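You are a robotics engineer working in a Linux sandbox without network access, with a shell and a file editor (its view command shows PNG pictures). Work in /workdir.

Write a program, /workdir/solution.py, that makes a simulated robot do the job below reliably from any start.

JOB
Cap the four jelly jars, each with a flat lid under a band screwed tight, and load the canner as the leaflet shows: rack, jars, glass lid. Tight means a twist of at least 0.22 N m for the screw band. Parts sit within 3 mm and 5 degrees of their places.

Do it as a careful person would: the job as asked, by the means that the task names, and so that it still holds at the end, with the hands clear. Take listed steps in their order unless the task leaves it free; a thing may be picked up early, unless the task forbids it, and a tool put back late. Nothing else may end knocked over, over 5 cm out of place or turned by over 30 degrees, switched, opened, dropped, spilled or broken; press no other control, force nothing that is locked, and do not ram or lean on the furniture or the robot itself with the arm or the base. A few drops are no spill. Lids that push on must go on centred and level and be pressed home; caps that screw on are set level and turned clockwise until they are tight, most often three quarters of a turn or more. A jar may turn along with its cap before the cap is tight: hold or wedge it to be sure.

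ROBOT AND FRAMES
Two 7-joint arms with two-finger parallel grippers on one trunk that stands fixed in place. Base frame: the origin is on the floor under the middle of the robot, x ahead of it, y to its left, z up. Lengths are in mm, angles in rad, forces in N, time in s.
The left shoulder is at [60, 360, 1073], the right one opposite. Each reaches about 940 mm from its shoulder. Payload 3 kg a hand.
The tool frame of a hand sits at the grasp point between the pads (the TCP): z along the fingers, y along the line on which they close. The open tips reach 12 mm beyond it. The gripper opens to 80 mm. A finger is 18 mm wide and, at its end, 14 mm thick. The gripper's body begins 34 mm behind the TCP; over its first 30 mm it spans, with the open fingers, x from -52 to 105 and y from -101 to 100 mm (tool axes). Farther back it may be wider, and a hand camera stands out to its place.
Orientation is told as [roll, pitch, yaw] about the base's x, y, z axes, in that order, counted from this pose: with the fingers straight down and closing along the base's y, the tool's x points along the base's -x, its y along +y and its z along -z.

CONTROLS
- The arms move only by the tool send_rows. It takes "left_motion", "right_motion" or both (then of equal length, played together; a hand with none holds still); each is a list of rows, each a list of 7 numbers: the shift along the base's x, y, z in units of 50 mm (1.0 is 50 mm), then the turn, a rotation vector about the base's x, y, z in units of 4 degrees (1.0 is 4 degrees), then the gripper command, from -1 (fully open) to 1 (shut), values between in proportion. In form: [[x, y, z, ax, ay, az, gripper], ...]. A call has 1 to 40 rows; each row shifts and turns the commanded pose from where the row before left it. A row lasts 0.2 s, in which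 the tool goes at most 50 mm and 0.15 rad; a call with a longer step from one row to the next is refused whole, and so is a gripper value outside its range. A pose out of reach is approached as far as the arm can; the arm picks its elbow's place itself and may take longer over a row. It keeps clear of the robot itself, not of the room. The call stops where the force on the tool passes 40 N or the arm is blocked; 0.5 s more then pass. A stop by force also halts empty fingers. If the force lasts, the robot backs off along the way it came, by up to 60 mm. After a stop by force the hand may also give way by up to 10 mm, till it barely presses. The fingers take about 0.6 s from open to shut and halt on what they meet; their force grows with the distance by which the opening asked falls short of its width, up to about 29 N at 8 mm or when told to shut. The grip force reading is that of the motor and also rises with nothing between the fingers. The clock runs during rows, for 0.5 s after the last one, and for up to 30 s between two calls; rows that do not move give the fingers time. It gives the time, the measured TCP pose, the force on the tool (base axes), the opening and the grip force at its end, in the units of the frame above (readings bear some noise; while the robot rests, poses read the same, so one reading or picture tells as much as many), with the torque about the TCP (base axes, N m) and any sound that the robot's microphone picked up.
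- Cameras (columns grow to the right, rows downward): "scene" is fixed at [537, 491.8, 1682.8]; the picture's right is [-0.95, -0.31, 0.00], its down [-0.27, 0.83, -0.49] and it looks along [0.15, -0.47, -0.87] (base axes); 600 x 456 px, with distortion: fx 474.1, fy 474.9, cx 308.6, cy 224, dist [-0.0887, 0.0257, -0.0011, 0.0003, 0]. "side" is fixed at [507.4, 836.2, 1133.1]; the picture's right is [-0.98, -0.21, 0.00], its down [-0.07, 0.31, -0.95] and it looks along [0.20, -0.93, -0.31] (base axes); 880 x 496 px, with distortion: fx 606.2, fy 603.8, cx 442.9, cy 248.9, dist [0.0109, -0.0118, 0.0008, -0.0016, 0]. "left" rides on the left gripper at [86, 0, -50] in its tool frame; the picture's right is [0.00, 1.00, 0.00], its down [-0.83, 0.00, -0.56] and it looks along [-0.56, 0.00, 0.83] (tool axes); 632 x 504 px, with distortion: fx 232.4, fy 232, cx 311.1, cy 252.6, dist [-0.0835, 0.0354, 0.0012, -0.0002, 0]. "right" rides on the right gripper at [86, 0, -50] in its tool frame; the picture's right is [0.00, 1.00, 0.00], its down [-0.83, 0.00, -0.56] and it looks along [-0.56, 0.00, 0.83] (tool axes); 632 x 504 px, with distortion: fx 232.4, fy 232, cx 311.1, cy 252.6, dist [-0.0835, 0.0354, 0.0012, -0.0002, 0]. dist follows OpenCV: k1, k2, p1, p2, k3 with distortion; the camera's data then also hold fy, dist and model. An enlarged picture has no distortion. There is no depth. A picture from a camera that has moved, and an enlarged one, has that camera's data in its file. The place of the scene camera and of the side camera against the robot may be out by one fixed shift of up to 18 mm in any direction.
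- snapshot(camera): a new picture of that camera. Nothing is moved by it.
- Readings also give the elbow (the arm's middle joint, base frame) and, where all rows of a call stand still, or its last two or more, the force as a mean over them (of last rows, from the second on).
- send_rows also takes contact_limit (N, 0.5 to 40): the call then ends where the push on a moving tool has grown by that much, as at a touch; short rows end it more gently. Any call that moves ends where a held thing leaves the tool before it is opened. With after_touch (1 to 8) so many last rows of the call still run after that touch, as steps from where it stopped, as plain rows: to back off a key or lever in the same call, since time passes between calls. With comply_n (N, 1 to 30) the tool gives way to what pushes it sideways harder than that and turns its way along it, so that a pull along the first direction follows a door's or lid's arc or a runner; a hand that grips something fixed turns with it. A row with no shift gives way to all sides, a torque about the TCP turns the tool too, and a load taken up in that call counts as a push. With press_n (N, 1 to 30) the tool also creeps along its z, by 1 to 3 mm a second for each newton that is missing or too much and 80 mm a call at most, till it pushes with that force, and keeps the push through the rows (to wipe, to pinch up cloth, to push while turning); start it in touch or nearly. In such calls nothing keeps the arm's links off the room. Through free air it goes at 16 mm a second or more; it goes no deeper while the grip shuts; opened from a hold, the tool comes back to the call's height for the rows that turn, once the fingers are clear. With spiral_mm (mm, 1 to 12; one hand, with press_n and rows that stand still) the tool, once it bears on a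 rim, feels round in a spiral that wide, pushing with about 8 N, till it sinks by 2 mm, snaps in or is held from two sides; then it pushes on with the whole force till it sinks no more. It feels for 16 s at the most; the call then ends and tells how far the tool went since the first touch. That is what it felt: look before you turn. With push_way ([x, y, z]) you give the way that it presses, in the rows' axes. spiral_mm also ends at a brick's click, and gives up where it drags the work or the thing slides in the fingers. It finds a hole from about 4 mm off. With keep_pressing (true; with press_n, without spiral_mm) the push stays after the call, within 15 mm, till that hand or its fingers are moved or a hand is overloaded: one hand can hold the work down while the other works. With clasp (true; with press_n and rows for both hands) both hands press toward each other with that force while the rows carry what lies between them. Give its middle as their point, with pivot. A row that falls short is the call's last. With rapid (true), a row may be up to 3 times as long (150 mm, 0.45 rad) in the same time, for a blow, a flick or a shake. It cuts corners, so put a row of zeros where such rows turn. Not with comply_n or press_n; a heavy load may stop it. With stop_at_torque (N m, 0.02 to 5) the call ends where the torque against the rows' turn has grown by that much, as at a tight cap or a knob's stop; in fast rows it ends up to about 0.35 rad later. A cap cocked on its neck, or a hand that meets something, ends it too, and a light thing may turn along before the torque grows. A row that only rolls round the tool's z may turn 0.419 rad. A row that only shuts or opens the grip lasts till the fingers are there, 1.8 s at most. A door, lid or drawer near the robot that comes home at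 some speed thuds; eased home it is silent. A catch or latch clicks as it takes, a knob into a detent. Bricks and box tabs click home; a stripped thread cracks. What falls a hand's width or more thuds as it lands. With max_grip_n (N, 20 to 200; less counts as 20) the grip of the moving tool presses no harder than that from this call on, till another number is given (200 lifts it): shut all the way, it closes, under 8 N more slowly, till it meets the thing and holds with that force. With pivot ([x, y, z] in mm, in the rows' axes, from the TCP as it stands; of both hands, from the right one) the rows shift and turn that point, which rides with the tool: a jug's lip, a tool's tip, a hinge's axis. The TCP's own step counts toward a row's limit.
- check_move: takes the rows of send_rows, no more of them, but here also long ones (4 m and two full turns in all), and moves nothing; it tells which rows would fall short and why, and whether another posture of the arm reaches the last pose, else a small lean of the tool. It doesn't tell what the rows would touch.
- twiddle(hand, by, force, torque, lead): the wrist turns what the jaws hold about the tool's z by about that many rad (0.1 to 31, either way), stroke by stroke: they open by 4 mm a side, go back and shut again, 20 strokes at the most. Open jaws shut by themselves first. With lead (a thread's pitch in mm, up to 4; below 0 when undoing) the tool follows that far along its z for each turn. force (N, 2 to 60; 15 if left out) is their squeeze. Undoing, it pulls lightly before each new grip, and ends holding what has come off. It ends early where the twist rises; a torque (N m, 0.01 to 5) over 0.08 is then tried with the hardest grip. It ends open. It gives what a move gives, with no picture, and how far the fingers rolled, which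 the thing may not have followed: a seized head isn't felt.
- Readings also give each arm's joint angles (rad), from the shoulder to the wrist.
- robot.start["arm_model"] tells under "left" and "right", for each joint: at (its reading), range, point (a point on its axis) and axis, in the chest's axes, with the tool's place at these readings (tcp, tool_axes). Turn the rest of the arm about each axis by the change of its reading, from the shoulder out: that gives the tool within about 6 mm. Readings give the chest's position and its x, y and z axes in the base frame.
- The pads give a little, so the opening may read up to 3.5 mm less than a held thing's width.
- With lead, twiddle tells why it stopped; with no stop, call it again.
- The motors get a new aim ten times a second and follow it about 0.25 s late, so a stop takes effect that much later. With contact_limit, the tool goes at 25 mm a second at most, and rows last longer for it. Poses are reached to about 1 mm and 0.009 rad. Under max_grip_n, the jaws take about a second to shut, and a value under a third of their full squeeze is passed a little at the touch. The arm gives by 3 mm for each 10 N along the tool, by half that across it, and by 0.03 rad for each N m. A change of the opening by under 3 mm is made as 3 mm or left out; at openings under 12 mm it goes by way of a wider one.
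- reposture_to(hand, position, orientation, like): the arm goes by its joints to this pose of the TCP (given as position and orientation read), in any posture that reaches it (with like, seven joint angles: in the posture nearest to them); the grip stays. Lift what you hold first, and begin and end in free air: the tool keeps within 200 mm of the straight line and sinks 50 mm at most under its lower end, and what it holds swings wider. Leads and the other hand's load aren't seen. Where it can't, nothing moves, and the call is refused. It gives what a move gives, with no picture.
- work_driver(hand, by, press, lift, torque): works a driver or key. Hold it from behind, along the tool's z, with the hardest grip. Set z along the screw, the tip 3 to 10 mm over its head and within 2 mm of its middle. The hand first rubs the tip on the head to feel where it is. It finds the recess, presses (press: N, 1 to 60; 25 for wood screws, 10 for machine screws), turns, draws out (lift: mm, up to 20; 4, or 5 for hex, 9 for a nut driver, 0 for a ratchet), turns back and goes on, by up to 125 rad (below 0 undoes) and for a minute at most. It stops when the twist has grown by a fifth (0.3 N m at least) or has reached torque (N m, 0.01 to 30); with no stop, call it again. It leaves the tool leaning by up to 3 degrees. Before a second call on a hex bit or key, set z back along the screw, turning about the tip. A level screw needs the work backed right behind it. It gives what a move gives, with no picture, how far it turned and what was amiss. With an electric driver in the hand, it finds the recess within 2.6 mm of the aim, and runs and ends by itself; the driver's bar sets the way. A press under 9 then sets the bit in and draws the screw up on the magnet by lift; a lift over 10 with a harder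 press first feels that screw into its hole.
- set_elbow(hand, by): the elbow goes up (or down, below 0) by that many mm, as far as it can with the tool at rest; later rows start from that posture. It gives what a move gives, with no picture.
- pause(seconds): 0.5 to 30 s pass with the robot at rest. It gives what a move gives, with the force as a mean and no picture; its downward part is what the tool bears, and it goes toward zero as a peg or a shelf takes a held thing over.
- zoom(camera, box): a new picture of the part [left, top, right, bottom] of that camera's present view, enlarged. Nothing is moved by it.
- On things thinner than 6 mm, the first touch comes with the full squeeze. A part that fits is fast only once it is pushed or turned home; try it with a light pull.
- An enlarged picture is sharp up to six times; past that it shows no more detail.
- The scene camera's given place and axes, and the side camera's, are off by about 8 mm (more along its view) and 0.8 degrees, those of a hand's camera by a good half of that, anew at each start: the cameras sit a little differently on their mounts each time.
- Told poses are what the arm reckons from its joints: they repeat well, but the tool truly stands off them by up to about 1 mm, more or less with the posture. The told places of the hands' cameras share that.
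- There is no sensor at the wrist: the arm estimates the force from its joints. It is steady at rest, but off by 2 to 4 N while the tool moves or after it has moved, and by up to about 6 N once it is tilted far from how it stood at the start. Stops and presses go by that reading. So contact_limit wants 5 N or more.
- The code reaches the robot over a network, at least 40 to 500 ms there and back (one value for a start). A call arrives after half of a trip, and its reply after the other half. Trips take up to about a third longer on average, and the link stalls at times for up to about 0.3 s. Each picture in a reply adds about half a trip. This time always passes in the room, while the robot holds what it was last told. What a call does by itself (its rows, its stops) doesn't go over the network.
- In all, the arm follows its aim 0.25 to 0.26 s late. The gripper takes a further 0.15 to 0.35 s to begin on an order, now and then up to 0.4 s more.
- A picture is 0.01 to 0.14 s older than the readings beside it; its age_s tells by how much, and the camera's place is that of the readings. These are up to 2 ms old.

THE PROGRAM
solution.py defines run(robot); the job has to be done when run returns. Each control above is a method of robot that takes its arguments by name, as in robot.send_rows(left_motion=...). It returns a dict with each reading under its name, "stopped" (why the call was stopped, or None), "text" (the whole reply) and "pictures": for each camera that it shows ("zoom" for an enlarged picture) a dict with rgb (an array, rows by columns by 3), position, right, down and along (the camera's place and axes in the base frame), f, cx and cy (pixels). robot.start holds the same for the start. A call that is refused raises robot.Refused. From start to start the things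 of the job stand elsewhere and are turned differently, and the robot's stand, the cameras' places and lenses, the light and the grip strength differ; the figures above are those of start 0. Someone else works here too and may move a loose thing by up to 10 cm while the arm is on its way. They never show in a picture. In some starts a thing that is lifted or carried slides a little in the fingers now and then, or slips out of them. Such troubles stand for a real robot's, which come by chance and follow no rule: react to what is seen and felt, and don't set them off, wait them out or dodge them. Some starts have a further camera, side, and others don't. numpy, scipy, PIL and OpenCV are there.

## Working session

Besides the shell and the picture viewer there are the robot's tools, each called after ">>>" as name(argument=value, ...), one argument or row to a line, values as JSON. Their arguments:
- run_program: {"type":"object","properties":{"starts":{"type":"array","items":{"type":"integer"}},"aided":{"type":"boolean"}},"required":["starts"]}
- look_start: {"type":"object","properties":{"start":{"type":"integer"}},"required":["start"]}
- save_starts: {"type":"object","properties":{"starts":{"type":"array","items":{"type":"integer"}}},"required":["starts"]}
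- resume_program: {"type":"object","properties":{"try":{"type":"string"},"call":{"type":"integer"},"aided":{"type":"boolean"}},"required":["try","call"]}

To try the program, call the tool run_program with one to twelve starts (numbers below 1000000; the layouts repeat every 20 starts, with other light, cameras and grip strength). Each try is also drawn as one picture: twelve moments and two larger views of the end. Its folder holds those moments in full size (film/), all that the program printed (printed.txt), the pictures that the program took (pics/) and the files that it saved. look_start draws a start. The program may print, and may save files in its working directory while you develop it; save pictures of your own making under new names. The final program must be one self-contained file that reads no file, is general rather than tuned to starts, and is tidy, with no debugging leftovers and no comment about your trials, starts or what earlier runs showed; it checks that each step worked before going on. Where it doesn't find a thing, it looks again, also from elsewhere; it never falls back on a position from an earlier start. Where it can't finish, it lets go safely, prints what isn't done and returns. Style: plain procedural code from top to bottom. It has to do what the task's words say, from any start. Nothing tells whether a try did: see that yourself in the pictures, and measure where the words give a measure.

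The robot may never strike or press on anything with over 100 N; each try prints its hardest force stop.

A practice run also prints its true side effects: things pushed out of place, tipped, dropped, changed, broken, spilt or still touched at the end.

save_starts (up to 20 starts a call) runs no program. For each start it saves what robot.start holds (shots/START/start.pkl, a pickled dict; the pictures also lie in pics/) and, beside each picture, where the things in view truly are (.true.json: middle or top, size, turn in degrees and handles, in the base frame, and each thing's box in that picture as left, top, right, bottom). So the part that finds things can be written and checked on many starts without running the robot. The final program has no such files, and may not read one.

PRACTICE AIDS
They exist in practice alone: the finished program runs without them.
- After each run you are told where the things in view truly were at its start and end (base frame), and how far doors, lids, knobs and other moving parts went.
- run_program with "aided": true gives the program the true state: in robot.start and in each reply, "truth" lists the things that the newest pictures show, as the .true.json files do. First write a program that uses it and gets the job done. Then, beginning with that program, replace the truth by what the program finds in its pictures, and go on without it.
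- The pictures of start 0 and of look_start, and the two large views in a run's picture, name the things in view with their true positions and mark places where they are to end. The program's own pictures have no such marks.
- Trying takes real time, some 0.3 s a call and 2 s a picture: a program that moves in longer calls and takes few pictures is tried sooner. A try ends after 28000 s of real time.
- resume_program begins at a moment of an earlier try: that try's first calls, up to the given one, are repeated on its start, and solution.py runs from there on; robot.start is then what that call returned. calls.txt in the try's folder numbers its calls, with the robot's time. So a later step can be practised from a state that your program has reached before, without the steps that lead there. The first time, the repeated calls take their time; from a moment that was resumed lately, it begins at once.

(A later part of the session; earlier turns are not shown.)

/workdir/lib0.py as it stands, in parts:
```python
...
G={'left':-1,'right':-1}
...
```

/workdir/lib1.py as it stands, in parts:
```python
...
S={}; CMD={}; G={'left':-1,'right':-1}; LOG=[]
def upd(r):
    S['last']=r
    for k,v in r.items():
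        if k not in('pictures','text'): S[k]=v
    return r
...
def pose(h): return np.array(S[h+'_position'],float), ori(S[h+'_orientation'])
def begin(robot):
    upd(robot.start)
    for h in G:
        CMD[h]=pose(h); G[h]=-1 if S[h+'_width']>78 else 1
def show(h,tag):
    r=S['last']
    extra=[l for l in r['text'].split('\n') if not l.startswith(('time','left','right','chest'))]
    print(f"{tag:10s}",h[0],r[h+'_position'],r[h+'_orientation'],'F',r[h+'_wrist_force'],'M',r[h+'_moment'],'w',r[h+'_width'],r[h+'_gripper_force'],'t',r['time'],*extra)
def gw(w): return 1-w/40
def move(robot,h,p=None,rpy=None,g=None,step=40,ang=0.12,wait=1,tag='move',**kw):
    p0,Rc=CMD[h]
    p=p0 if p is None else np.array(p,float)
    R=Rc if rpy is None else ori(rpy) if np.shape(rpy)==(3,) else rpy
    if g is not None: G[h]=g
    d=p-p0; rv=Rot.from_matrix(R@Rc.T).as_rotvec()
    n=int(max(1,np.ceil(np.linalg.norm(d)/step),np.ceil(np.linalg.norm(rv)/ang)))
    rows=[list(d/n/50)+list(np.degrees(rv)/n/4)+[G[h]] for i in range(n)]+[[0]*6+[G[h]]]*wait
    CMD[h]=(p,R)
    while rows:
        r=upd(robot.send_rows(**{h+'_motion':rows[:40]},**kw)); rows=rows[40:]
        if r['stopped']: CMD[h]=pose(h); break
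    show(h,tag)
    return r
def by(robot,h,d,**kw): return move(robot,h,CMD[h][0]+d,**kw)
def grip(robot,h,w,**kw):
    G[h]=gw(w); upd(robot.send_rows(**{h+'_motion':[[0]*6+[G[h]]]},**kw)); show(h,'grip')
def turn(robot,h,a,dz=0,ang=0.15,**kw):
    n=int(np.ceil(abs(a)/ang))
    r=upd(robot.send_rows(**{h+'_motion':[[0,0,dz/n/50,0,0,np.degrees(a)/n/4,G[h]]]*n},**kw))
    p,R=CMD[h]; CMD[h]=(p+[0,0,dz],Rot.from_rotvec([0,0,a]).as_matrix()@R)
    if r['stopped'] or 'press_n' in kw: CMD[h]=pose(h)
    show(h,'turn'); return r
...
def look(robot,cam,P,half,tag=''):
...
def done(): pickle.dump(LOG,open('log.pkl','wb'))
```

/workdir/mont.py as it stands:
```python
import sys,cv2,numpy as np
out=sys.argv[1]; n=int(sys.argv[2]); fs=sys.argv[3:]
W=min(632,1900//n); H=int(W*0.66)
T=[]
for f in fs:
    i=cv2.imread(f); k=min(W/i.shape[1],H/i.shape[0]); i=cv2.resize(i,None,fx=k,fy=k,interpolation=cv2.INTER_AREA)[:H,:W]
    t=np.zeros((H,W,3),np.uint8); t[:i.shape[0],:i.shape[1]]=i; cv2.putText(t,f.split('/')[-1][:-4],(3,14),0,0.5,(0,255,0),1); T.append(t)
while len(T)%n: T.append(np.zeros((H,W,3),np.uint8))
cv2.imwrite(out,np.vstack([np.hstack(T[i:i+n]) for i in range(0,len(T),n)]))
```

```bash
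cd /workdir; tail -3 runs/007_start0/calls.txt; cat >> lib1.py <<'E'
def brief(robot,cam,P):
    r=robot.zoom(camera=cam,box=[200,250,420,430])
    t=r['truth']; t=t['things'] if isinstance(t,dict) else t
    print('     ',[(x['name'][-4:],*x['centre'],x['yaw'],x['tilt']) for x in t if np.linalg.norm(np.array(x['centre'][:2])-P[:2])<35 and 'tray' not in x['name']])
E
cat lib1.py > solution.py; cat >> solution.py <<'E'
def run(robot):
    begin(robot); L='left'
    jar=np.array([704,167.])
    grip(robot,L,64)
    by(robot,L,[0,0,4])
    turn(robot,L,4.8,ang=0.4)
    grip(robot,L,0)
    for f in (10,20,30):
      for i in range(3):
        n=6
        r=upd(robot.send_rows(left_motion=[[0,0,0,0,0,-1,1]]*n+[[0]*6+[1]]*3,press_n=f)); show(L,f'f{f}')
        brief(robot,L,jar)
    done()
E
```

```text
72 89.9 s zoom
73 90.2 s snapshot
74 90.6 s zoom
```

>>> resume_program(
  try="007_start0",
  call=74,
  aided=true,
)

```text
start 0: the program ran to its end; ended at 126 s after 22 calls; force stops 0; side effects: cn jar1 is still touched; cn band1 is still touched; picture: runs/008_start0/film.png
truly, at the start (base frame, mm): enamel canner middle [697.0, -32.0, 800.0], turned 3.0 degrees; jar rack middle [650.0, -278.0, 792.0], turned -89.0 degrees; glass canner lid middle [840.0, -400.0, 771.0], turned -90.0 degrees; grape jelly jar middle [619.0, 172.0, 784.0], turned -92.0 degrees; flat jar lid middle [621.0, 255.0, 765.0], turned -92.0 degrees; grape jelly jar middle [699.0, 170.0, 784.0], turned -92.0 degrees; flat jar lid middle [701.0, 253.0, 765.0], turned -92.0 degrees; grape jelly jar middle [779.0, 167.0, 784.0], turned -92.0 degrees; flat jar lid middle [781.0, 250.0, 765.0], turned -92.0 degrees; grape jelly jar middle [859.0, 165.0, 784.0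], turned -92.0 degrees; flat jar lid middle [861.0, 248.0, 765.0], turned -92.0 degrees; screw band middle [624.0, 338.0, 761.0], turned -92.0 degrees; screw band middle [704.0, 336.0, 761.0], turned -92.0 degrees; screw band middle [784.0, 333.0, 761.0], turned -92.0 degrees; screw band middle [864.0, 331.0, 761.0], turned -92.0 degrees; canning tray middle [741.0, 251.0, 756.0], turned -92.0 degrees
truly, at the end (base frame, mm): enamel canner middle [696.0, -35.0, 800.0], turned 3.0 degrees; jar rack middle [650.0, -278.0, 792.0], turned -89.0 degrees; glass canner lid middle [840.0, -400.0, 771.0], turned -90.0 degrees; grape jelly jar middle [619.0, 172.0, 784.0], turned -92.0 degrees; flat jar lid middle [622.0, 255.0, 765.0], turned -92.0 degrees; grape jelly jar middle [705.0, 165.0, 784.0], turned -4.0 degrees; flat jar lid middle [705.0, 165.0, 814.0], turned -17.0 degrees; grape jelly jar middle [779.0, 168.0, 784.0], turned -92.0 degrees; flat jar lid middle [782.0, 251.0, 765.0], turned -92.0 degrees; grape jelly jar middle [859.0, 165.0, 784.0], turned -92.0 degrees; flat jar lid middle [862.0, 248.0, 765.0], turned -92.0 degrees; screw band middle [624.0, 338.0, 761.0], turned -92.0 degrees; screw band middle [705.0, 165.0, 809.0], turned 42.0 degrees; screw band middle [784.0, 334.0, 761.0], turned -92.0 degrees; screw band middle [864.0, 331.0, 761.0], turned -92.0 degrees; canning tray middle [742.0, 252.0, 756.0], turned -92.0 degrees
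-0.25, 0.08] w 63.8 0.0 t 94.4
turn       l [700.8, 168.8, 806.6] [0.003, 0.002, 1.512] F [-0.7, -0.3, -0.1] M [0.18, 0.0, -0.13] w 63.8 0.2 t 97.5
grip       l [700.8, 168.3, 806.9] [0.002, 0.002, 1.503] F [0.1, 0.0, -1.3] M [0.07, 0.09, -0.08] w 55.1 28.9 t 99.2
f10        l [701.9, 166.9, 807.1] [0.0, 0.002, 1.082] F [-0.9, -0.3, 9.1] M [0.06, 0.22, 0.02] w 55.1 28.7 t 101.8
      [(' jar', 702.0, 167.0, 784.0, -172.0, 0), (' lid', 701.0, 167.0, 814.0, 175.0, 0), ('band', 702.0, 167.0, 809.0, -126.0, 0)]
f10        l [701.7, 167.0, 807.1] [0.0, 0.002, 0.663] F [-2.6, -1.0, 10.3] M [-0.08, 0.13, 0.11] w 55.1 29.1 t 104.7
      [(' jar', 702.0, 167.0, 784.0, 164.0, 0), (' lid', 701.0, 167.0, 814.0, 151.0, 0), ('band', 702.0, 167.0, 809.0, -150.0, 0)]
f10        l [702.1, 167.9, 806.8] [0.0, 0.002, 0.244] F [-2.5, -0.8, 10.3] M [0.13, 0.0, -0.04] w 55.1 29.2 t 107.7
      [(' jar', 703.0, 168.0, 784.0, 140.0, 0), (' lid', 702.0, 168.0, 814.0, 127.0, 0), ('band', 703.0, 168.0, 809.0, -174.0, 0)]
f20        l [704.5, 167.0, 807.0] [0.0, -0.005, -0.173] F [-0.8, -0.5, 18.5] M [-0.02, -0.1, 0.14] w 54.9 28.9 t 110.6
      [(' jar', 705.0, 167.0, 784.0, 116.0, 0), (' lid', 705.0, 168.0, 814.0, 103.0, 0), ('band', 705.0, 167.0, 809.0, 162.0, 0)]
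f20        l [704.0, 165.6, 806.8] [0.0, -0.005, -0.59] F [-0.7, -2.2, 20.0] M [-0.14, 0.22, 0.13] w 54.9 29.2 t 113.5
      [(' jar', 705.0, 165.0, 784.0, 92.0, 0), (' lid', 705.0, 166.0, 814.0, 79.0, 0), ('band', 705.0, 165.0, 809.0, 138.0, 0)]
f20        l [704.1, 165.2, 806.8] [0.002, -0.009, -1.009] F [-1.1, -1.5, 19.7] M [-0.27, 0.33, 0.04] w 54.9 29.3 t 116.5
      [(' jar', 705.0, 165.0, 784.0, 68.0, 0), (' lid', 705.0, 166.0, 814.0, 55.0, 0), ('band', 705.0, 165.0, 809.0, 114.0, 0)]
f30        l [704.4, 163.7, 806.8] [0.007, -0.007, -1.431] F [-1.2, -4.0, 30.6] M [-0.13, 0.47, 0.14] w 54.9 29.1 t 119.4
      [(' jar', 705.0, 164.0, 784.0, 44.0, 0), (' lid', 705.0, 164.0, 813.0, 31.0, 0), ('band', 705.0, 164.0, 809.0, 90.0, 0)]
f30        l [704.0, 164.1, 806.8] [0.009, -0.001, -1.845] F [-2.5, -1.5, 29.5] M [-0.12, 0.45, 0.12] w 54.9 28.9 t 122.4
      [(' jar', 705.0, 164.0, 784.0, 20.0, 0), (' lid', 705.0, 164.0, 813.0, 7.0, 0), ('band', 704.0, 164.0, 809.0, 66.0, 0)]
f30        l [704.1, 165.1, 806.7] [0.012, 0.009, -2.267] F [1.0, -4.7, 28.4] M [0.27, 0.22, 0.1] w 54.9 29.2 t 125.3
      [(' jar', 705.0, 165.0, 784.0, -4.0, 0), (' lid', 705.0, 165.0, 814.0, -17.0, 0), ('band', 705.0, 165.0, 809.0, 42.0, 0)]
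```

```bash
cd /workdir; head -3 runs/008_start0/printed.txt; grep -n . runs/007_start0/calls.txt | sed -n '66,74p'; cat lib1.py > solution.py; cat >> solution.py <<'E'
def run(robot):
    begin(robot); L='left'; R='right'
    print(robot.start.keys())
    jar=np.array([704.5,167.])
    upd(robot.send_rows(left_motion=[[0,0,0.2,0,0,0,1]])); show(L,'up')
    grip(robot,L,64)
    upd(robot.send_rows(left_motion=[[0,0,0.4,0,0,0,G[L]]]*2+[[0]*6+[G[L]]]*2)); show(L,'up'); CMD[L]=pose(L)
    turn(robot,L,2.6,ang=0.4)
    move(robot,L,[*jar,840],(0,0,-0.8))
    move(robot,L,[*jar,819],step=5,contact_limit=8)
    grip(robot,L,0)
    move(robot,L,[*jar,940],step=20)
    move(robot,L,[620,255,940],(0,0,-1.8))
    brief(robot,L,np.array([620,255]))
    a=0.8; d=np.array([np.cos(a),np.sin(a),0])
    P=np.array([620,255,940-47.])
    r=robot.check_move(right_motion=[[0,0,0,0,0,0,-1]]); print(r['text'])
    move(robot,R,P-d*150+[0,0,30],(0,-np.pi/2,a))
    print(S['right_joint angles'],S['right_elbow'],S['left_joint angles'])
    move(robot,R,P-d*60)
    robot.snapshot(camera='right');robot.snapshot(camera='scene');robot.snapshot(camera='side')
    move(robot,R,P-d*3,step=10,contact_limit=8)
    print(S['right_joint angles'],S['right_elbow'],S['left_joint angles'])
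    grip(robot,R,0); show(L,'')
    robot.snapshot(camera='right');robot.snapshot(camera='scene');look(robot,'side',P,150)
    for i in range(30):
        r=upd(robot.send_rows(left_motion=[[0,0,0,0,0,-0.25,1]]*3+[[0]*6+[1]]*2))
        t=robot.zoom(camera='left',box=[200,250,420,430])['truth']; t=t['things'] if isinstance(t,dict) else t
        print(i,r['left_orientation'][2],'ML',r['left_moment'][2],'MR',r['right_moment'][2],[(x['name'][-4:],x['yaw']) for x in t if x['centre'][2]>850],r['stopped'],[l for l in r['text'].split('\n') if not l.startswith(('time','left','right','chest'))])
    done()
E
```

```text
grip       l [704.4, 166.8, 814.5] [0.014, 0.014, 2.99] F [0.0, -0.6, -1.0] M [0.11, 0.05, 0.0] w 63.8 0.1 t 93.2
move       l [700.6, 168.7, 807.4] [0.005, 0.009, 2.981] F [-2.5, 0.9, 1.7] M [-0.19, -0.25, 0.08] w 63.8 0.0 t 94.4
turn       l [700.8, 168.8, 806.6] [0.003, 0.002, 1.512] F [-0.7, -0.3, -0.1] M [0.18, 0.0, -0.13] w 63.8 0.2 t 97.5
66:66 83.4 s zoom
67:67 85.3 s send_rows
68:68 85.6 s zoom
69:69 87.5 s send_rows
70:70 87.7 s zoom
71:71 89.6 s send_rows
72:72 89.9 s zoom
73:73 90.2 s snapshot
74:74 90.6 s zoom
```

>>> resume_program(
  try="007_start0",
  call=71,
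  aided=true,
)

```text
start 0: the program ran to its end; ended at 185 s after 82 calls; force stops 0; side effects: cn band1 is still touched; picture: runs/009_start0/film.png
truly, at the start (base frame, mm): enamel canner middle [697.0, -32.0, 800.0], turned 3.0 degrees; jar rack middle [650.0, -278.0, 792.0], turned -89.0 degrees; glass canner lid middle [840.0, -400.0, 771.0], turned -90.0 degrees; grape jelly jar middle [619.0, 172.0, 784.0], turned -92.0 degrees; flat jar lid middle [621.0, 255.0, 765.0], turned -92.0 degrees; grape jelly jar middle [699.0, 170.0, 784.0], turned -92.0 degrees; flat jar lid middle [701.0, 253.0, 765.0], turned -92.0 degrees; grape jelly jar middle [779.0, 167.0, 784.0], turned -92.0 degrees; flat jar lid middle [781.0, 250.0, 765.0], turned -92.0 degrees; grape jelly jar middle [859.0, 165.0, 784.0], turned -92.0 degrees; flat jar lid middle [861.0, 248.0, 765.0], turned -92.0 degrees; screw band middle [624.0, 338.0, 761.0], turned -92.0 degrees; screw band middle [704.0, 336.0, 761.0], turned -92.0 degrees; screw band middle [784.0, 333.0, 761.0], turned -92.0 degrees; screw band middle [864.0, 331.0, 761.0], turned -92.0 degrees; canning tray middle [741.0, 251.0, 756.0], turned -92.0 degrees
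truly, at the end (base frame, mm): enamel canner middle [697.0, -32.0, 800.0], turned 3.0 degrees; jar rack middle [650.0, -278.0, 792.0], turned -89.0 degrees; glass canner lid middle [840.0, -400.0, 771.0], turned -90.0 degrees; grape jelly jar middle [619.0, 172.0, 784.0], turned -92.0 degrees; flat jar lid middle [622.0, 255.0, 765.0], turned -92.0 degrees; grape jelly jar middle [628.0, 256.0, 906.0], turned 64.0 degrees; flat jar lid middle [628.0, 257.0, 936.0], turned 52.0 degrees; grape jelly jar middle [779.0, 167.0, 784.0], turned -92.0 degrees; flat jar lid middle [782.0, 250.0, 765.0], turned -92.0 degrees; grape jelly jar middle [859.0, 165.0, 784.0], turned -92.0 degrees; flat jar lid middle [862.0, 248.0, 765.0], turned -92.0 degrees; screw band middle [624.0, 338.0, 761.0], turned -92.0 degrees; screw band middle [628.0, 256.0, 932.0], turned 111.0 degrees; screw band middle [784.0, 333.0, 761.0], turned -92.0 degrees; screw band middle [864.0, 331.0, 761.0], turned -92.0 degrees; canning tray middle [742.0, 251.0, 756.0], turned -92.0 degrees
id', 136.0), ('band', -164.0)] None []
1 -1.904 ML -0.05 MR 0.37 [(' jar', 146.0), (' lid', 133.0), ('band', -167.0)] None []
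2 -1.964 ML -0.01 MR 0.38 [(' jar', 143.0), (' lid', 130.0), ('band', -171.0)] None []
3 -2.013 ML 0.05 MR 0.37 [(' jar', 140.0), (' lid', 127.0), ('band', -173.0)] None []
4 -2.063 ML 0.13 MR 0.37 [(' jar', 137.0), (' lid', 124.0), ('band', -176.0)] None []
5 -2.119 ML 0.01 MR 0.35 [(' jar', 134.0), (' lid', 121.0), ('band', -180.0)] None []
6 -2.168 ML -0.02 MR 0.36 [(' jar', 131.0), (' lid', 118.0), ('band', 178.0)] None []
7 -2.223 ML -0.02 MR 0.37 [(' jar', 128.0), (' lid', 115.0), ('band', 174.0)] None []
8 -2.276 ML 0.01 MR 0.37 [(' jar', 125.0), (' lid', 112.0), ('band', 171.0)] None []
9 -2.325 ML -0.01 MR 0.35 [(' jar', 122.0), (' lid', 109.0), ('band', 169.0)] None []
10 -2.379 ML 0.03 MR 0.38 [(' jar', 119.0), (' lid', 106.0), ('band', 166.0)] None []
11 -2.426 ML 0.0 MR 0.37 [(' jar', 116.0), (' lid', 103.0), ('band', 163.0)] None []
12 -2.482 ML 0.08 MR 0.37 [(' jar', 113.0), (' lid', 100.0), ('band', 160.0)] None []
13 -2.536 ML 0.05 MR 0.37 [(' jar', 110.0), (' lid', 97.0), ('band', 157.0)] None []
14 -2.589 ML -0.04 MR 0.39 [(' jar', 107.0), (' lid', 94.0), ('band', 154.0)] None []
15 -2.639 ML 0.07 MR 0.38 [(' jar', 104.0), (' lid', 91.0), ('band', 151.0)] None []
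16 -2.692 ML 0.0 MR 0.37 [(' jar', 101.0), (' lid', 88.0), ('band', 148.0)] None []
17 -2.747 ML 0.07 MR 0.38 [(' jar', 98.0), (' lid', 85.0), ('band', 145.0)] None []
18 -2.794 ML 0.07 MR 0.37 [(' jar', 95.0), (' lid', 82.0), ('band', 142.0)] None []
19 -2.852 ML 0.07 MR 0.36 [(' jar', 92.0), (' lid', 79.0), ('band', 139.0)] None []
20 -2.899 ML 0.02 MR 0.35 [(' jar', 89.0), (' lid', 76.0), ('band', 136.0)] None []
21 -2.955 ML 0.01 MR 0.35 [(' jar', 86.0), (' lid', 73.0), ('band', 133.0)] None []
22 -3.004 ML -0.08 MR 0.36 [(' jar', 83.0), (' lid', 70.0), ('band', 130.0)] None []
23 -3.06 ML -0.05 MR 0.34 [(' jar', 80.0), (' lid', 67.0), ('band', 127.0)] None []
24 -3.108 ML -0.03 MR 0.35 [(' jar', 77.0), (' lid', 64.0), ('band', 124.0)] None []
25 3.119 ML 0.05 MR 0.31 [(' jar', 74.0), (' lid', 61.0), ('band', 121.0)] None []
26 3.074 ML 0.42 MR 0.19 [(' jar', 72.0), (' lid', 59.0), ('band', 118.0)] None []
27 3.035 ML 0.65 MR 0.15 [(' jar', 69.0), (' lid', 56.0), ('band', 116.0)] None []
28 2.993 ML 1.08 MR 0.11 [(' jar', 67.0), (' lid', 54.0), ('band', 113.0)] None []
29 2.95 ML 1.47 MR -0.09 [(' jar', 64.0), (' lid', 52.0), ('band', 111.0)] None []
```

```bash
cd /workdir; R=$(ls -d runs/* | tail -1); head -24 $R/printed.txt | cut -c1-300; python3 mont.py v/a.png 3 $(ls $R/pics/*.png | grep -v 000_ | sed -n 2,7p)
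```

```text
dict_keys(['stopped', 'text', 'time', 'left_position', 'left_orientation', 'left_wrist_force', 'left_moment', 'left_width', 'left_gripper_force', 'left_joint angles', 'left_elbow', 'right_position', 'right_orientation', 'right_wrist_force', 'right_moment', 'right_width', 'right_gripper_force', 'righ
up         l [701.4, 168.4, 814.4] [0.005, 0.007, 2.986] F [1.1, -0.3, 4.2] M [-0.16, 0.02, 0.04] w 54.7 28.7 t 90.6
grip       l [701.4, 168.5, 814.3] [0.007, 0.007, 2.986] F [0.4, 0.4, -0.1] M [0.04, 0.05, 0.01] w 63.8 0.0 t 92.4
up         l [700.1, 168.7, 852.4] [0.0, 0.003, 2.986] F [-1.0, -0.4, -1.0] M [0.04, -0.24, -0.01] w 63.8 0.0 t 93.9
turn       l [701.1, 169.0, 852.8] [0.0, 0.005, -0.693] F [-1.2, -0.1, -1.2] M [-0.04, -0.16, 0.03] w 63.8 0.1 t 96.1
move       l [705.4, 167.1, 840.1] [0.0, 0.005, -0.803] F [-1.1, -0.6, -0.1] M [0.03, -0.07, 0.03] w 63.8 0.1 t 97.3
move       l [705.2, 167.3, 819.0] [0.0, 0.005, -0.801] F [-1.3, -0.5, 1.1] M [0.1, -0.09, 0.02] w 63.8 0.0 t 99.2
grip       l [705.3, 167.3, 819.1] [0.0, 0.005, -0.801] F [-1.1, -0.5, 1.0] M [0.12, -0.09, 0.03] w 54.1 28.9 t 100.9
move       l [704.9, 167.5, 940.0] [0.002, 0.002, -0.801] F [0.3, 0.0, -2.9] M [-0.04, 0.01, 0.03] w 54.1 29.0 t 103.2
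move       l [620.1, 254.8, 939.8] [0.002, 0.0, -1.804] F [-1.6, -1.5, -2.1] M [0.19, -0.09, 0.0] w 54.1 29.3 t 106.0
      [(' lid', 622.0, 255.0, 765.0, -92.0, 0), (' jar', 621.0, 258.0, 905.0, 152.0, 0), (' lid', 621.0, 258.0, 935.0, 139.0, 0), ('band', 621.0, 258.0, 931.0, -161.0, 0)]
every row is in reach
move       r [508.7, 103.2, 951.5] [0.318, -1.236, 0.345] F [-1.5, -2.5, -1.0] M [0.21, -0.42, 0.52] w 80.0 0.0 t 111.3
[-0.504, 1.051, 1.319, 2.251, -2.854, 0.86, 2.073] [347.9, -428.0, 1212.0] [-0.148, 0.246, 0.342, 2.128, -0.117, 0.785, -1.536]
move       r [570.8, 167.9, 921.6] [0.314, -1.234, 0.351] F [-0.7, -1.4, 0.8] M [0.16, -0.26, 0.37] w 80.0 0.0 t 112.9
move       r [607.1, 205.3, 921.0] [0.314, -1.236, 0.349] F [-0.9, -1.2, -0.4] M [0.05, -0.34, 0.3] w 79.8 0.1 t 117.3 stopped in row 7 (right hand): the force on the tool changed by as much as was asked (hand on the other arm); the commanded pose now lies on the row's line, as far along as the tool
[-0.155, 1.321, 1.215, 1.67, -2.848, 0.702, 1.876] [382.0, -332.0, 1122.9] [-0.15, 0.246, 0.34, 2.126, -0.117, 0.787, -1.541]
grip       r [607.2, 205.8, 921.1] [0.316, -1.236, 0.349] F [0.1, -0.4, 0.3] M [-0.01, -0.21, 0.38] w 0.0 22.2 t 119.1
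           l [620.9, 256.3, 940.6] [0.0, 0.0, -1.801] F [-0.5, 0.2, -2.6] M [0.06, 0.08, 0.04] w 54.1 28.7 t 119.1
   truth [('flat jar lid', [622.0, 255.0, 765.0], -92.0, 0, [763.0, 766.0]), ('grape jelly jar', [622.0, 259.0, 906.0], 152.0, 0, [875.0, 936.0]), ('flat jar lid', [621.0, 260.0, 935.0], 139.0, 0, [933.0, 937.0]), ('screw band', [622.0, 259.0, 931.0], -161.0, 0, [924.0, 938.0])]
0 -1.855 ML 0.0 MR 0.37 [(' jar', 149.0), (' lid', 136.0), ('band', -164.0)] None []
1 -1.904 ML -0.05 MR 0.37 [(' jar', 146.0), (' lid', 133.0), ('band', -167.0)] None []
2 -1.964 ML -0.01 MR 0.38 [(' jar', 143.0), (' lid', 130.0), ('band', -171.0)] None []
3 -2.013 ML 0.05 MR 0.37 [(' jar', 140.0), (' lid', 127.0), ('band', -173.0)] None []
```

View /workdir/v/a.png

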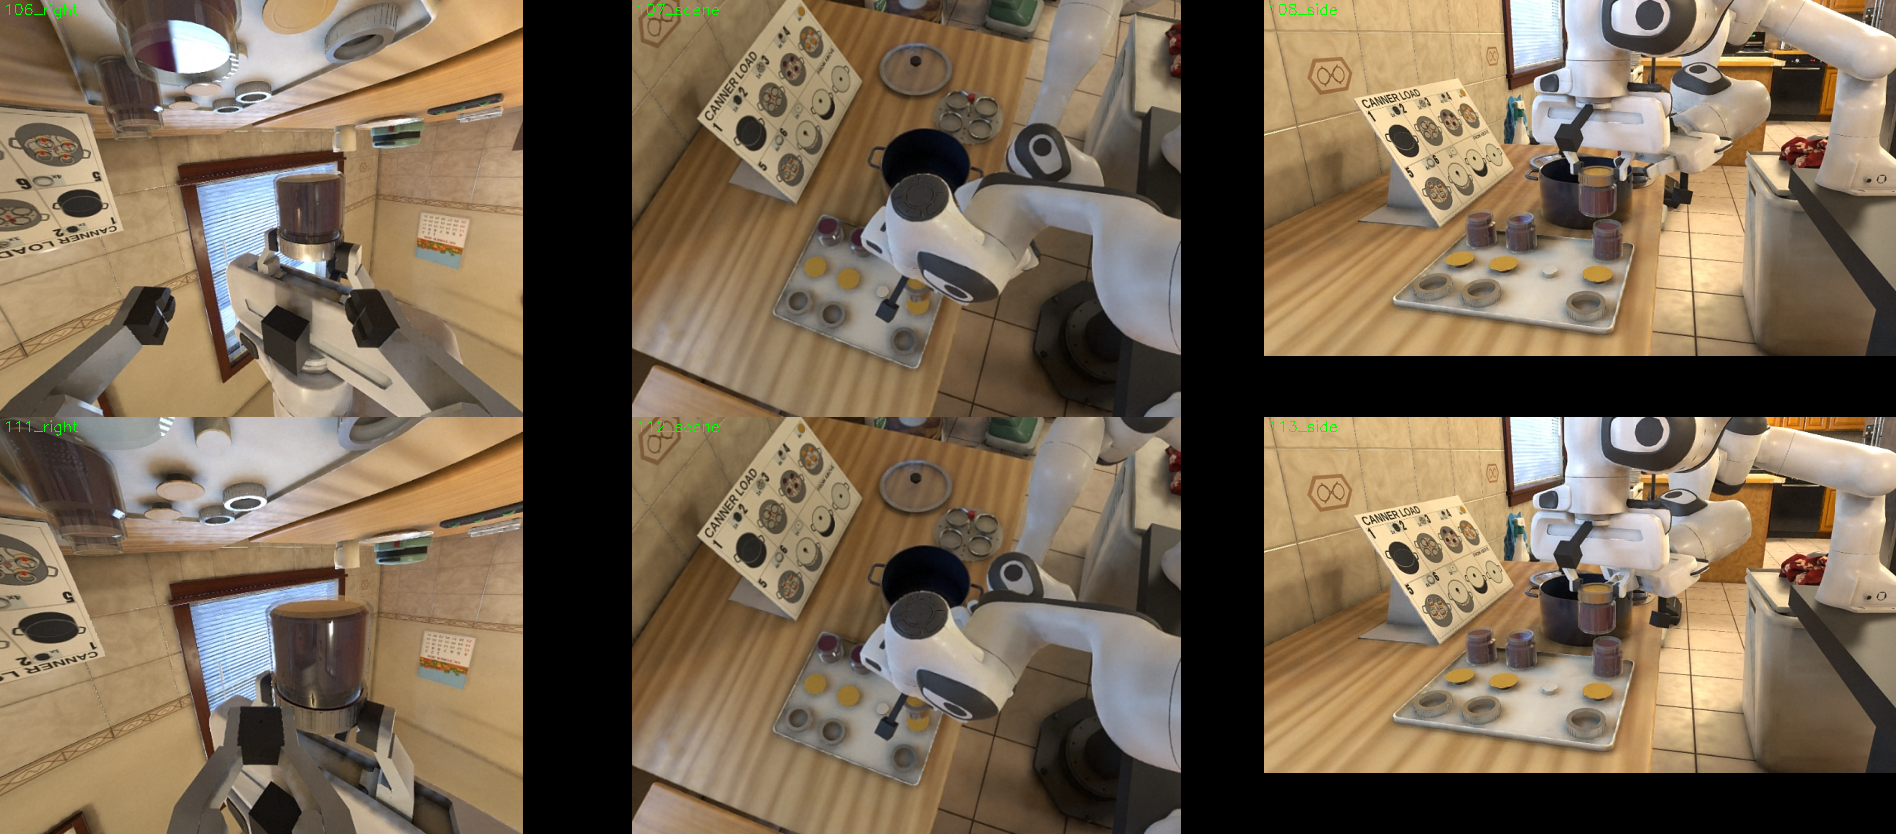

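```bash
cd /workdir; cat > kin.py <<'E'
import numpy as np,pickle
from scipy.spatial.transform import Rotation as Rot
from scipy.optimize import least_squares
np.set_printoptions(suppress=True,linewidth=160,precision=2)
M=pickle.load(open('/workdir/shots/0/start.pkl','rb'))['arm_model']
R0=np.diag([-1.,1.,-1.])
def ori(rpy): return Rot.from_euler('xyz',rpy).as_matrix()@R0
def fk(h,q):
    m=M[h]; R=np.eye(3); t=np.zeros(3); pts=[]
    for a,p,q0,qi in zip(m['axis'],m['point'],m['at'],q):
        pts.append(R@p+t+[0,0,1073])
        a=np.array(a); r=Rot.from_rotvec(a/np.linalg.norm(a)*(qi-q0)).as_matrix()
        t=t+R@(p-r@p); R=R@r
    return R@m['tcp']+t+[0,0,1073],R@np.array(m['tool_axes']).T,np.array(pts)
def ik(h,p,R,q0):
    lo,hi=np.array(M[h]['range']).T
    def res(q):
        P,Q,_=fk(h,q); return np.r_[P-p,200*Rot.from_matrix(Q@R.T).as_rotvec(),0.5*(q-q0)]
    s=least_squares(res,np.clip(q0,lo+1e-3,hi-1e-3),bounds=(lo,hi))
    return s.x,np.linalg.norm(s.fun[:6]),np.minimum(s.x-lo,hi-s.x).min()
if __name__=='__main__':
    rng=np.random.default_rng(0); lo,hi=np.array(M['right']['range']).T
    for P,a,pit in (((620,255,893),0.8,-1.571),((620,255,893),1.3,-1.571),((620,255,893),1.3,-1.3),((620,255,893),1.57,-1.3),((650,160,930),1.57,-1.4),((700,250,900),1.57,-1.2),((600,100,930),1.9,-1.4)):
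        print(P,a,pit)
        o=[]
        for k in range(40):
            q,e,m=ik('right',np.array(P),ori((0,pit,a)),rng.uniform(lo,hi)*0.8)
            if e<1: o.append((m,q,fk('right',q)[2][3]))
        o.sort(key=lambda x:-x[0])
        for m,q,el in o[:4]: print('   %.2f'%m,q,el.round())
E
python3 kin.py
```

```text
(620, 255, 893) 0.8 -1.571
   0.13 [ 1.64  1.43 -1.14  1.4  -2.73  0.61 -2.31] [ 111.  -38. 1083.]
   0.10 [ 1.6   1.34 -1.04  1.42 -2.76  0.65 -2.41] [ 122.  -41. 1105.]
   0.08 [ 1.71  1.65 -1.34  1.37 -2.67  0.53 -2.07] [  95.  -38. 1030.]
   0.00 [-0.04  1.59  1.28  1.41  2.75  0.64  2.08] [ 378. -292. 1044.]
(620, 255, 893) 1.3 -1.571
   0.61 [ 0.25  1.12  0.71  1.36  2.07  0.63 -2.92] [ 349. -230. 1154.]
   0.54 [ 0.18  1.19  0.83  1.34  2.    0.56 -2.97] [ 358. -243. 1140.]
   0.52 [ 0.16  1.21  0.87  1.34  1.97  0.54 -2.98] [ 360. -247. 1134.]
   0.50 [ 0.64  0.96  0.13  1.41  2.36  0.89 -2.72] [ 298. -168. 1188.]
(620, 255, 893) 1.3 -1.3
   0.77 [ 0.6   0.94  0.27  1.34  2.09  0.52 -2.54] [ 297. -172. 1196.]
   0.73 [ 0.67  0.92  0.16  1.35  2.13  0.56 -2.5 ] [ 288. -163. 1199.]
   0.71 [ 0.7   0.92  0.11  1.36  2.15  0.58 -2.49] [ 283. -158. 1200.]
   0.70 [ 0.38  1.03  0.6   1.31  1.94  0.36 -2.65] [ 326. -203. 1178.]
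(620, 255, 893) 1.57 -1.3
   0.76 [ 0.74  0.96 -0.03  1.3   1.86  0.86 -2.26] [ 288. -156. 1186.]
   0.75 [ 0.87  0.98 -0.23  1.31  1.98  0.95 -2.23] [ 272. -137. 1184.]
   0.73 [ 0.49  1.    0.36  1.29  1.61  0.69 -2.29] [ 318. -190. 1179.]
   0.70 [ 0.42  1.02  0.46  1.29  1.54  0.64 -2.29] [ 326. -200. 1174.]
(650, 160, 930) 1.57 -1.4
   0.92 [ 0.59  0.81 -0.04  1.52  1.87  1.07 -2.35] [ 300. -205. 1232.]
   0.92 [ 0.48  0.81  0.1   1.52  1.79  1.01 -2.37] [ 310. -221. 1231.]
   0.90 [ 0.37  0.83  0.25  1.52  1.71  0.94 -2.38] [ 320. -238. 1228.]
   0.90 [ 0.73  0.82 -0.23  1.53  1.96  1.16 -2.32] [ 286. -183. 1229.]
(700, 250, 900) 1.57 -1.2
   0.53 [ 0.67  1.2  -0.04  0.86  1.53  0.85 -1.91] [ 316. -161. 1110.]
   0.48 [ 0.43  1.25  0.5   0.88  1.02  0.66 -1.85] [ 337. -190. 1104.]
   0.47 [ 0.41  1.26  0.54  0.89  0.98  0.64 -1.84] [ 339. -192. 1103.]
   0.47 [ 0.89  1.26 -0.54  0.87  1.96  1.03 -1.88] [ 295. -135. 1102.]
(600, 100, 930) 1.9 -1.4
   0.97 [ 0.46  0.75 -0.03  1.62  1.55  1.38 -2.36] [ 308. -239. 1247.]
   0.97 [ 0.42  0.75  0.03  1.62  1.52  1.36 -2.36] [ 312. -246. 1247.]
   0.97 [ 0.36  0.76  0.1   1.62  1.48  1.33 -2.36] [ 315. -254. 1247.]
   0.88 [ 0.89  0.85 -0.58  1.63  1.85  1.65 -2.34] [ 274. -169. 1230.]
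```

```bash
cd /workdir; python3 - <<'E'
s=open('lib1.py').read()
s=s.replace("""extra=[l for l in r['text'].split('\\n') if not l.startswith(('time','left','right','chest'))]""","extra=notes(r)")
s=s.replace("def show(h,tag):","""def notes(r): return [l for l in r['text'].split('\\n') if not l.startswith(('time:','left_','right_','chest')) and 'allow a turn' not in l]
def show(h,tag):""")
s=s.replace("""        if r['stopped']: CMD[h]=pose(h); break
""","""        if r['stopped']: CMD[h]=pose(h); break
    if np.linalg.norm(CMD[h][0]-pose(h)[0])>2.5: print('  RESYNC'); CMD[h]=pose(h)
""")
open('lib1.py','w').write(s)
E
cat lib1.py > solution.py; cat >> solution.py <<'E'
def run(robot):
    begin(robot); L='left'; R='right'
    jar=np.array([704.5,167.])
    upd(robot.send_rows(left_motion=[[0,0,0.2,0,0,0,1]])); show(L,'up')
    grip(robot,L,64)
    upd(robot.send_rows(left_motion=[[0,0,0.4,0,0,0,G[L]]]*2+[[0]*6+[G[L]]]*2)); show(L,'up'); CMD[L]=pose(L)
    turn(robot,L,2.6,ang=0.4)
    jar=np.array([701.4,168.4])
    move(robot,L,[*jar,840],(0,0,-0.8))
    move(robot,L,[*jar,819],step=5,contact_limit=8)
    grip(robot,L,0)
    move(robot,L,[*jar,985],step=20)
    move(robot,L,[650,250,985],(0,0,-1.2))
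    brief(robot,L,np.array([650,250]))
    pit=-1.33; Rr=ori((0,pit,np.pi/2)); d=Rr[:,2]
    P=np.array([650,250,985-47.])
    move(robot,R,[600,-150,1060],(0,0,np.pi/2))
    move(robot,R,[650,-50,1040],Rr)
    print(S['right_joint angles'],S['right_elbow'],S['left_joint angles'])
    move(robot,R,P-[0,110,-40])
    move(robot,R,P-[0,55,0])
    robot.snapshot(camera='right');robot.snapshot(camera='scene');robot.snapshot(camera='side')
    move(robot,R,P-d*3,step=10,contact_limit=8)
    print(S['right_joint angles'],S['right_elbow'],S['left_joint angles'])
    grip(robot,R,0); show(L,'')
    robot.snapshot(camera='right');robot.snapshot(camera='scene');look(robot,'side',P,150)
    for i in range(20):
        r=upd(robot.send_rows(left_motion=[[0,0,0,0,0,-0.25,1]]*3+[[0]*6+[1]]*2))
        t=robot.zoom(camera='left',box=[200,250,420,430])['truth']; t=t['things'] if isinstance(t,dict) else t
        print(i,r['left_orientation'][2],'ML',r['left_moment'][2],'MR',r['right_moment'][2],[(x['name'][-4:],x['yaw']) for x in t if x['centre'][2]>850],r['stopped'],notes(r))
    done()
E
```

```text
(no output)
```

>>> resume_program(
  try="007_start0",
  call=71,
  aided=true,
)

```text
start 0: the program ran to its end; ended at 167 s after 63 calls; force stops 0; side effects: cn jar1 is still touched; cn band1 is still touched; picture: runs/010_start0/film.png
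truly, at the start (base frame, mm): enamel canner middle [697.0, -32.0, 800.0], turned 3.0 degrees; jar rack middle [650.0, -278.0, 792.0], turned -89.0 degrees; glass canner lid middle [840.0, -400.0, 771.0], turned -90.0 degrees; grape jelly jar middle [619.0, 172.0, 784.0], turned -92.0 degrees; flat jar lid middle [621.0, 255.0, 765.0], turned -92.0 degrees; grape jelly jar middle [699.0, 170.0, 784.0], turned -92.0 degrees; flat jar lid middle [701.0, 253.0, 765.0], turned -92.0 degrees; grape jelly jar middle [779.0, 167.0, 784.0], turned -92.0 degrees; flat jar lid middle [781.0, 250.0, 765.0], turned -92.0 degrees; grape jelly jar middle [859.0, 165.0, 784.0], turned -92.0 degrees; flat jar lid middle [861.0, 248.0, 765.0], turned -92.0 degrees; screw band middle [624.0, 338.0, 761.0], turned -92.0 degrees; screw band middle [704.0, 336.0, 761.0], turned -92.0 degrees; screw band middle [784.0, 333.0, 761.0], turned -92.0 degrees; screw band middle [864.0, 331.0, 761.0], turned -92.0 degrees; canning tray middle [741.0, 251.0, 756.0], turned -92.0 degrees
truly, at the end (base frame, mm): enamel canner middle [697.0, -32.0, 800.0], turned 3.0 degrees; jar rack middle [650.0, -278.0, 792.0], turned -89.0 degrees; glass canner lid middle [840.0, -400.0, 771.0], turned -90.0 degrees; grape jelly jar middle [619.0, 172.0, 784.0], turned -92.0 degrees; flat jar lid middle [622.0, 255.0, 765.0], turned -92.0 degrees; grape jelly jar middle [652.0, 250.0, 949.0], turned -175.0 degrees; flat jar lid middle [651.0, 250.0, 978.0], turned 171.0 degrees; grape jelly jar middle [779.0, 167.0, 784.0], turned -92.0 degrees; flat jar lid middle [782.0, 250.0, 765.0], turned -92.0 degrees; grape jelly jar middle [859.0, 165.0, 784.0], turned -92.0 degrees; flat jar lid middle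 [862.0, 248.0, 765.0], turned -92.0 degrees; screw band middle [624.0, 338.0, 761.0], turned -92.0 degrees; screw band middle [652.0, 250.0, 974.0], turned -133.0 degrees; screw band middle [784.0, 333.0, 761.0], turned -92.0 degrees; screw band middle [864.0, 331.0, 761.0], turned -92.0 degrees; canning tray middle [742.0, 251.0, 756.0], turned -92.0 degrees
38.6] [0.005, -1.325, 1.567] F [-2.8, 0.0, -1.9] M [0.38, -0.27, -0.34] w 80.0 0.0 t 120.6
[0.517, 0.962, 0.26, 1.237, 1.597, 0.768, -2.182] [315.1, -191.0, 1188.1] [-0.042, 0.255, 0.239, 1.972, -0.077, 0.923, -0.965]
grip       r [650.5, 246.2, 938.6] [0.003, -1.325, 1.569] F [-2.8, 0.1, -2.1] M [0.32, -0.16, -0.38] w 55.3 28.5 t 122.5
           l [650.8, 250.0, 984.8] [0.0, 0.002, -1.201] F [-1.1, 0.3, -2.4] M [0.01, -0.3, 0.1] w 54.3 29.5 t 122.5
   truth [('flat jar lid', [622.0, 255.0, 765.0], -92.0, 0, [763.0, 766.0]), ('grape jelly jar', [651.0, 250.0, 949.0], -174.0, 0, [919.0, 979.0]), ('flat jar lid', [650.0, 250.0, 979.0], 173.0, 0, [977.0, 981.0]), ('screw band', [651.0, 250.0, 975.0], -127.0, 0, [967.0, 982.0])]
0 -1.251 ML 0.4 MR -0.45 [(' jar', -175.0), (' lid', 172.0), ('band', -129.0)] None []
1 -1.302 ML 0.68 MR -0.7 [(' jar', -175.0), (' lid', 172.0), ('band', -131.0)] None []
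2 -1.358 ML 0.81 MR -0.9 [(' jar', -175.0), (' lid', 172.0), ('band', -132.0)] None []
3 -1.413 ML 0.67 MR -0.77 [(' jar', -175.0), (' lid', 172.0), ('band', -132.0)] None []
4 -1.466 ML 0.64 MR -0.82 [(' jar', -175.0), (' lid', 172.0), ('band', -132.0)] None []
5 -1.517 ML 0.54 MR -0.47 [(' jar', -175.0), (' lid', 172.0), ('band', -132.0)] None []
6 -1.567 ML 0.42 MR -0.35 [(' jar', -174.0), (' lid', 172.0), ('band', -132.0)] None []
7 -1.625 ML 0.14 MR -0.17 [(' jar', -174.0), (' lid', 172.0), ('band', -131.0)] None []
8 -1.677 ML 0.15 MR -0.21 [(' jar', -174.0), (' lid', 172.0), ('band', -131.0)] None []
9 -1.719 ML 0.59 MR -0.86 [(' jar', -175.0), (' lid', 171.0), ('band', -132.0)] None []
10 -1.77 ML 0.79 MR -0.73 [(' jar', -175.0), (' lid', 171.0), ('band', -133.0)] None []
11 -1.829 ML 0.58 MR -0.79 [(' jar', -175.0), (' lid', 171.0), ('band', -133.0)] None []
12 -1.876 ML 0.59 MR -0.74 [(' jar', -175.0), (' lid', 171.0), ('band', -132.0)] None []
13 -1.936 ML 0.45 MR -0.6 [(' jar', -175.0), (' lid', 172.0), ('band', -132.0)] None []
14 -1.992 ML 0.35 MR -0.41 [(' jar', -174.0), (' lid', 172.0), ('band', -132.0)] None []
15 -2.046 ML 0.29 MR -0.36 [(' jar', -174.0), (' lid', 172.0), ('band', -132.0)] None []
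16 -2.093 ML 0.29 MR -0.56 [(' jar', -174.0), (' lid', 172.0), ('band', -132.0)] None []
17 -2.135 ML 0.74 MR -0.92 [(' jar', -175.0), (' lid', 171.0), ('band', -133.0)] None []
18 -2.192 ML 0.71 MR -0.98 [(' jar', -175.0), (' lid', 171.0), ('band', -133.0)] None []
19 -2.241 ML 0.7 MR -0.84 [(' jar', -175.0), (' lid', 171.0), ('band', -133.0)] None []
```

```bash
cd /workdir; R=$(ls -d runs/* | tail -1); sed -n 8,24p $R/printed.txt | cut -c1-300; python3 mont.py v/a.png 3 $(ls $R/pics/*.png | grep -v 000_ | sed -n 2,7p)
```

```text
move       l [702.2, 168.5, 985.0] [0.0, 0.004, -0.799] F [-1.1, 0.8, -3.1] M [-0.13, -0.09, 0.02] w 54.3 28.8 t 103.6
move       l [650.0, 250.1, 984.5] [-0.002, 0.002, -1.201] F [-0.8, -1.0, -2.5] M [0.14, 0.01, 0.03] w 54.3 28.9 t 105.5
      [(' lid', 622.0, 255.0, 765.0, -92.0, 0), (' jar', 650.0, 250.0, 949.0, -174.0, 0), (' lid', 650.0, 250.0, 979.0, 173.0, 0), ('band', 651.0, 250.0, 975.0, -127.0, 0)]
move       r [600.6, -150.2, 1059.8] [0.005, 0.0, 1.571] F [-0.3, -3.0, 1.3] M [0.46, 0.02, 0.06] w 80.0 0.0 t 109.7
move       r [651.2, -51.2, 1040.4] [0.007, -1.325, 1.564] F [-0.8, -0.5, 0.5] M [0.03, -0.2, -0.16] w 80.0 0.0 t 113.1
[0.098, 0.384, 0.148, 1.911, 1.492, 1.197, -2.251] [251.8, -329.0, 1336.0] [-0.042, 0.255, 0.239, 1.974, -0.077, 0.923, -0.965]
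move       r [650.7, 139.3, 977.1] [0.007, -1.323, 1.565] F [0.2, 0.1, 0.7] M [-0.01, -0.19, -0.08] w 80.0 0.1 t 115.0
move       r [651.0, 194.5, 938.1] [0.004, -1.325, 1.569] F [-0.7, -0.5, 0.8] M [-0.01, -0.16, -0.26] w 80.0 0.0 t 116.4
move       r [650.7, 246.3, 938.6] [0.005, -1.325, 1.567] F [-2.8, 0.0, -1.9] M [0.38, -0.27, -0.34] w 80.0 0.0 t 120.6
[0.517, 0.962, 0.26, 1.237, 1.597, 0.768, -2.182] [315.1, -191.0, 1188.1] [-0.042, 0.255, 0.239, 1.972, -0.077, 0.923, -0.965]
grip       r [650.5, 246.2, 938.6] [0.003, -1.325, 1.569] F [-2.8, 0.1, -2.1] M [0.32, -0.16, -0.38] w 55.3 28.5 t 122.5
           l [650.8, 250.0, 984.8] [0.0, 0.002, -1.201] F [-1.1, 0.3, -2.4] M [0.01, -0.3, 0.1] w 54.3 29.5 t 122.5
   truth [('flat jar lid', [622.0, 255.0, 765.0], -92.0, 0, [763.0, 766.0]), ('grape jelly jar', [651.0, 250.0, 949.0], -174.0, 0, [919.0, 979.0]), ('flat jar lid', [650.0, 250.0, 979.0], 173.0, 0, [977.0, 981.0]), ('screw band', [651.0, 250.0, 975.0], -127.0, 0, [967.0, 982.0])]
0 -1.251 ML 0.4 MR -0.45 [(' jar', -175.0), (' lid', 172.0), ('band', -129.0)] None []
1 -1.302 ML 0.68 MR -0.7 [(' jar', -175.0), (' lid', 172.0), ('band', -131.0)] None []
2 -1.358 ML 0.81 MR -0.9 [(' jar', -175.0), (' lid', 172.0), ('band', -132.0)] None []
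3 -1.413 ML 0.67 MR -0.77 [(' jar', -175.0), (' lid', 172.0), ('band', -132.0)] None []
```

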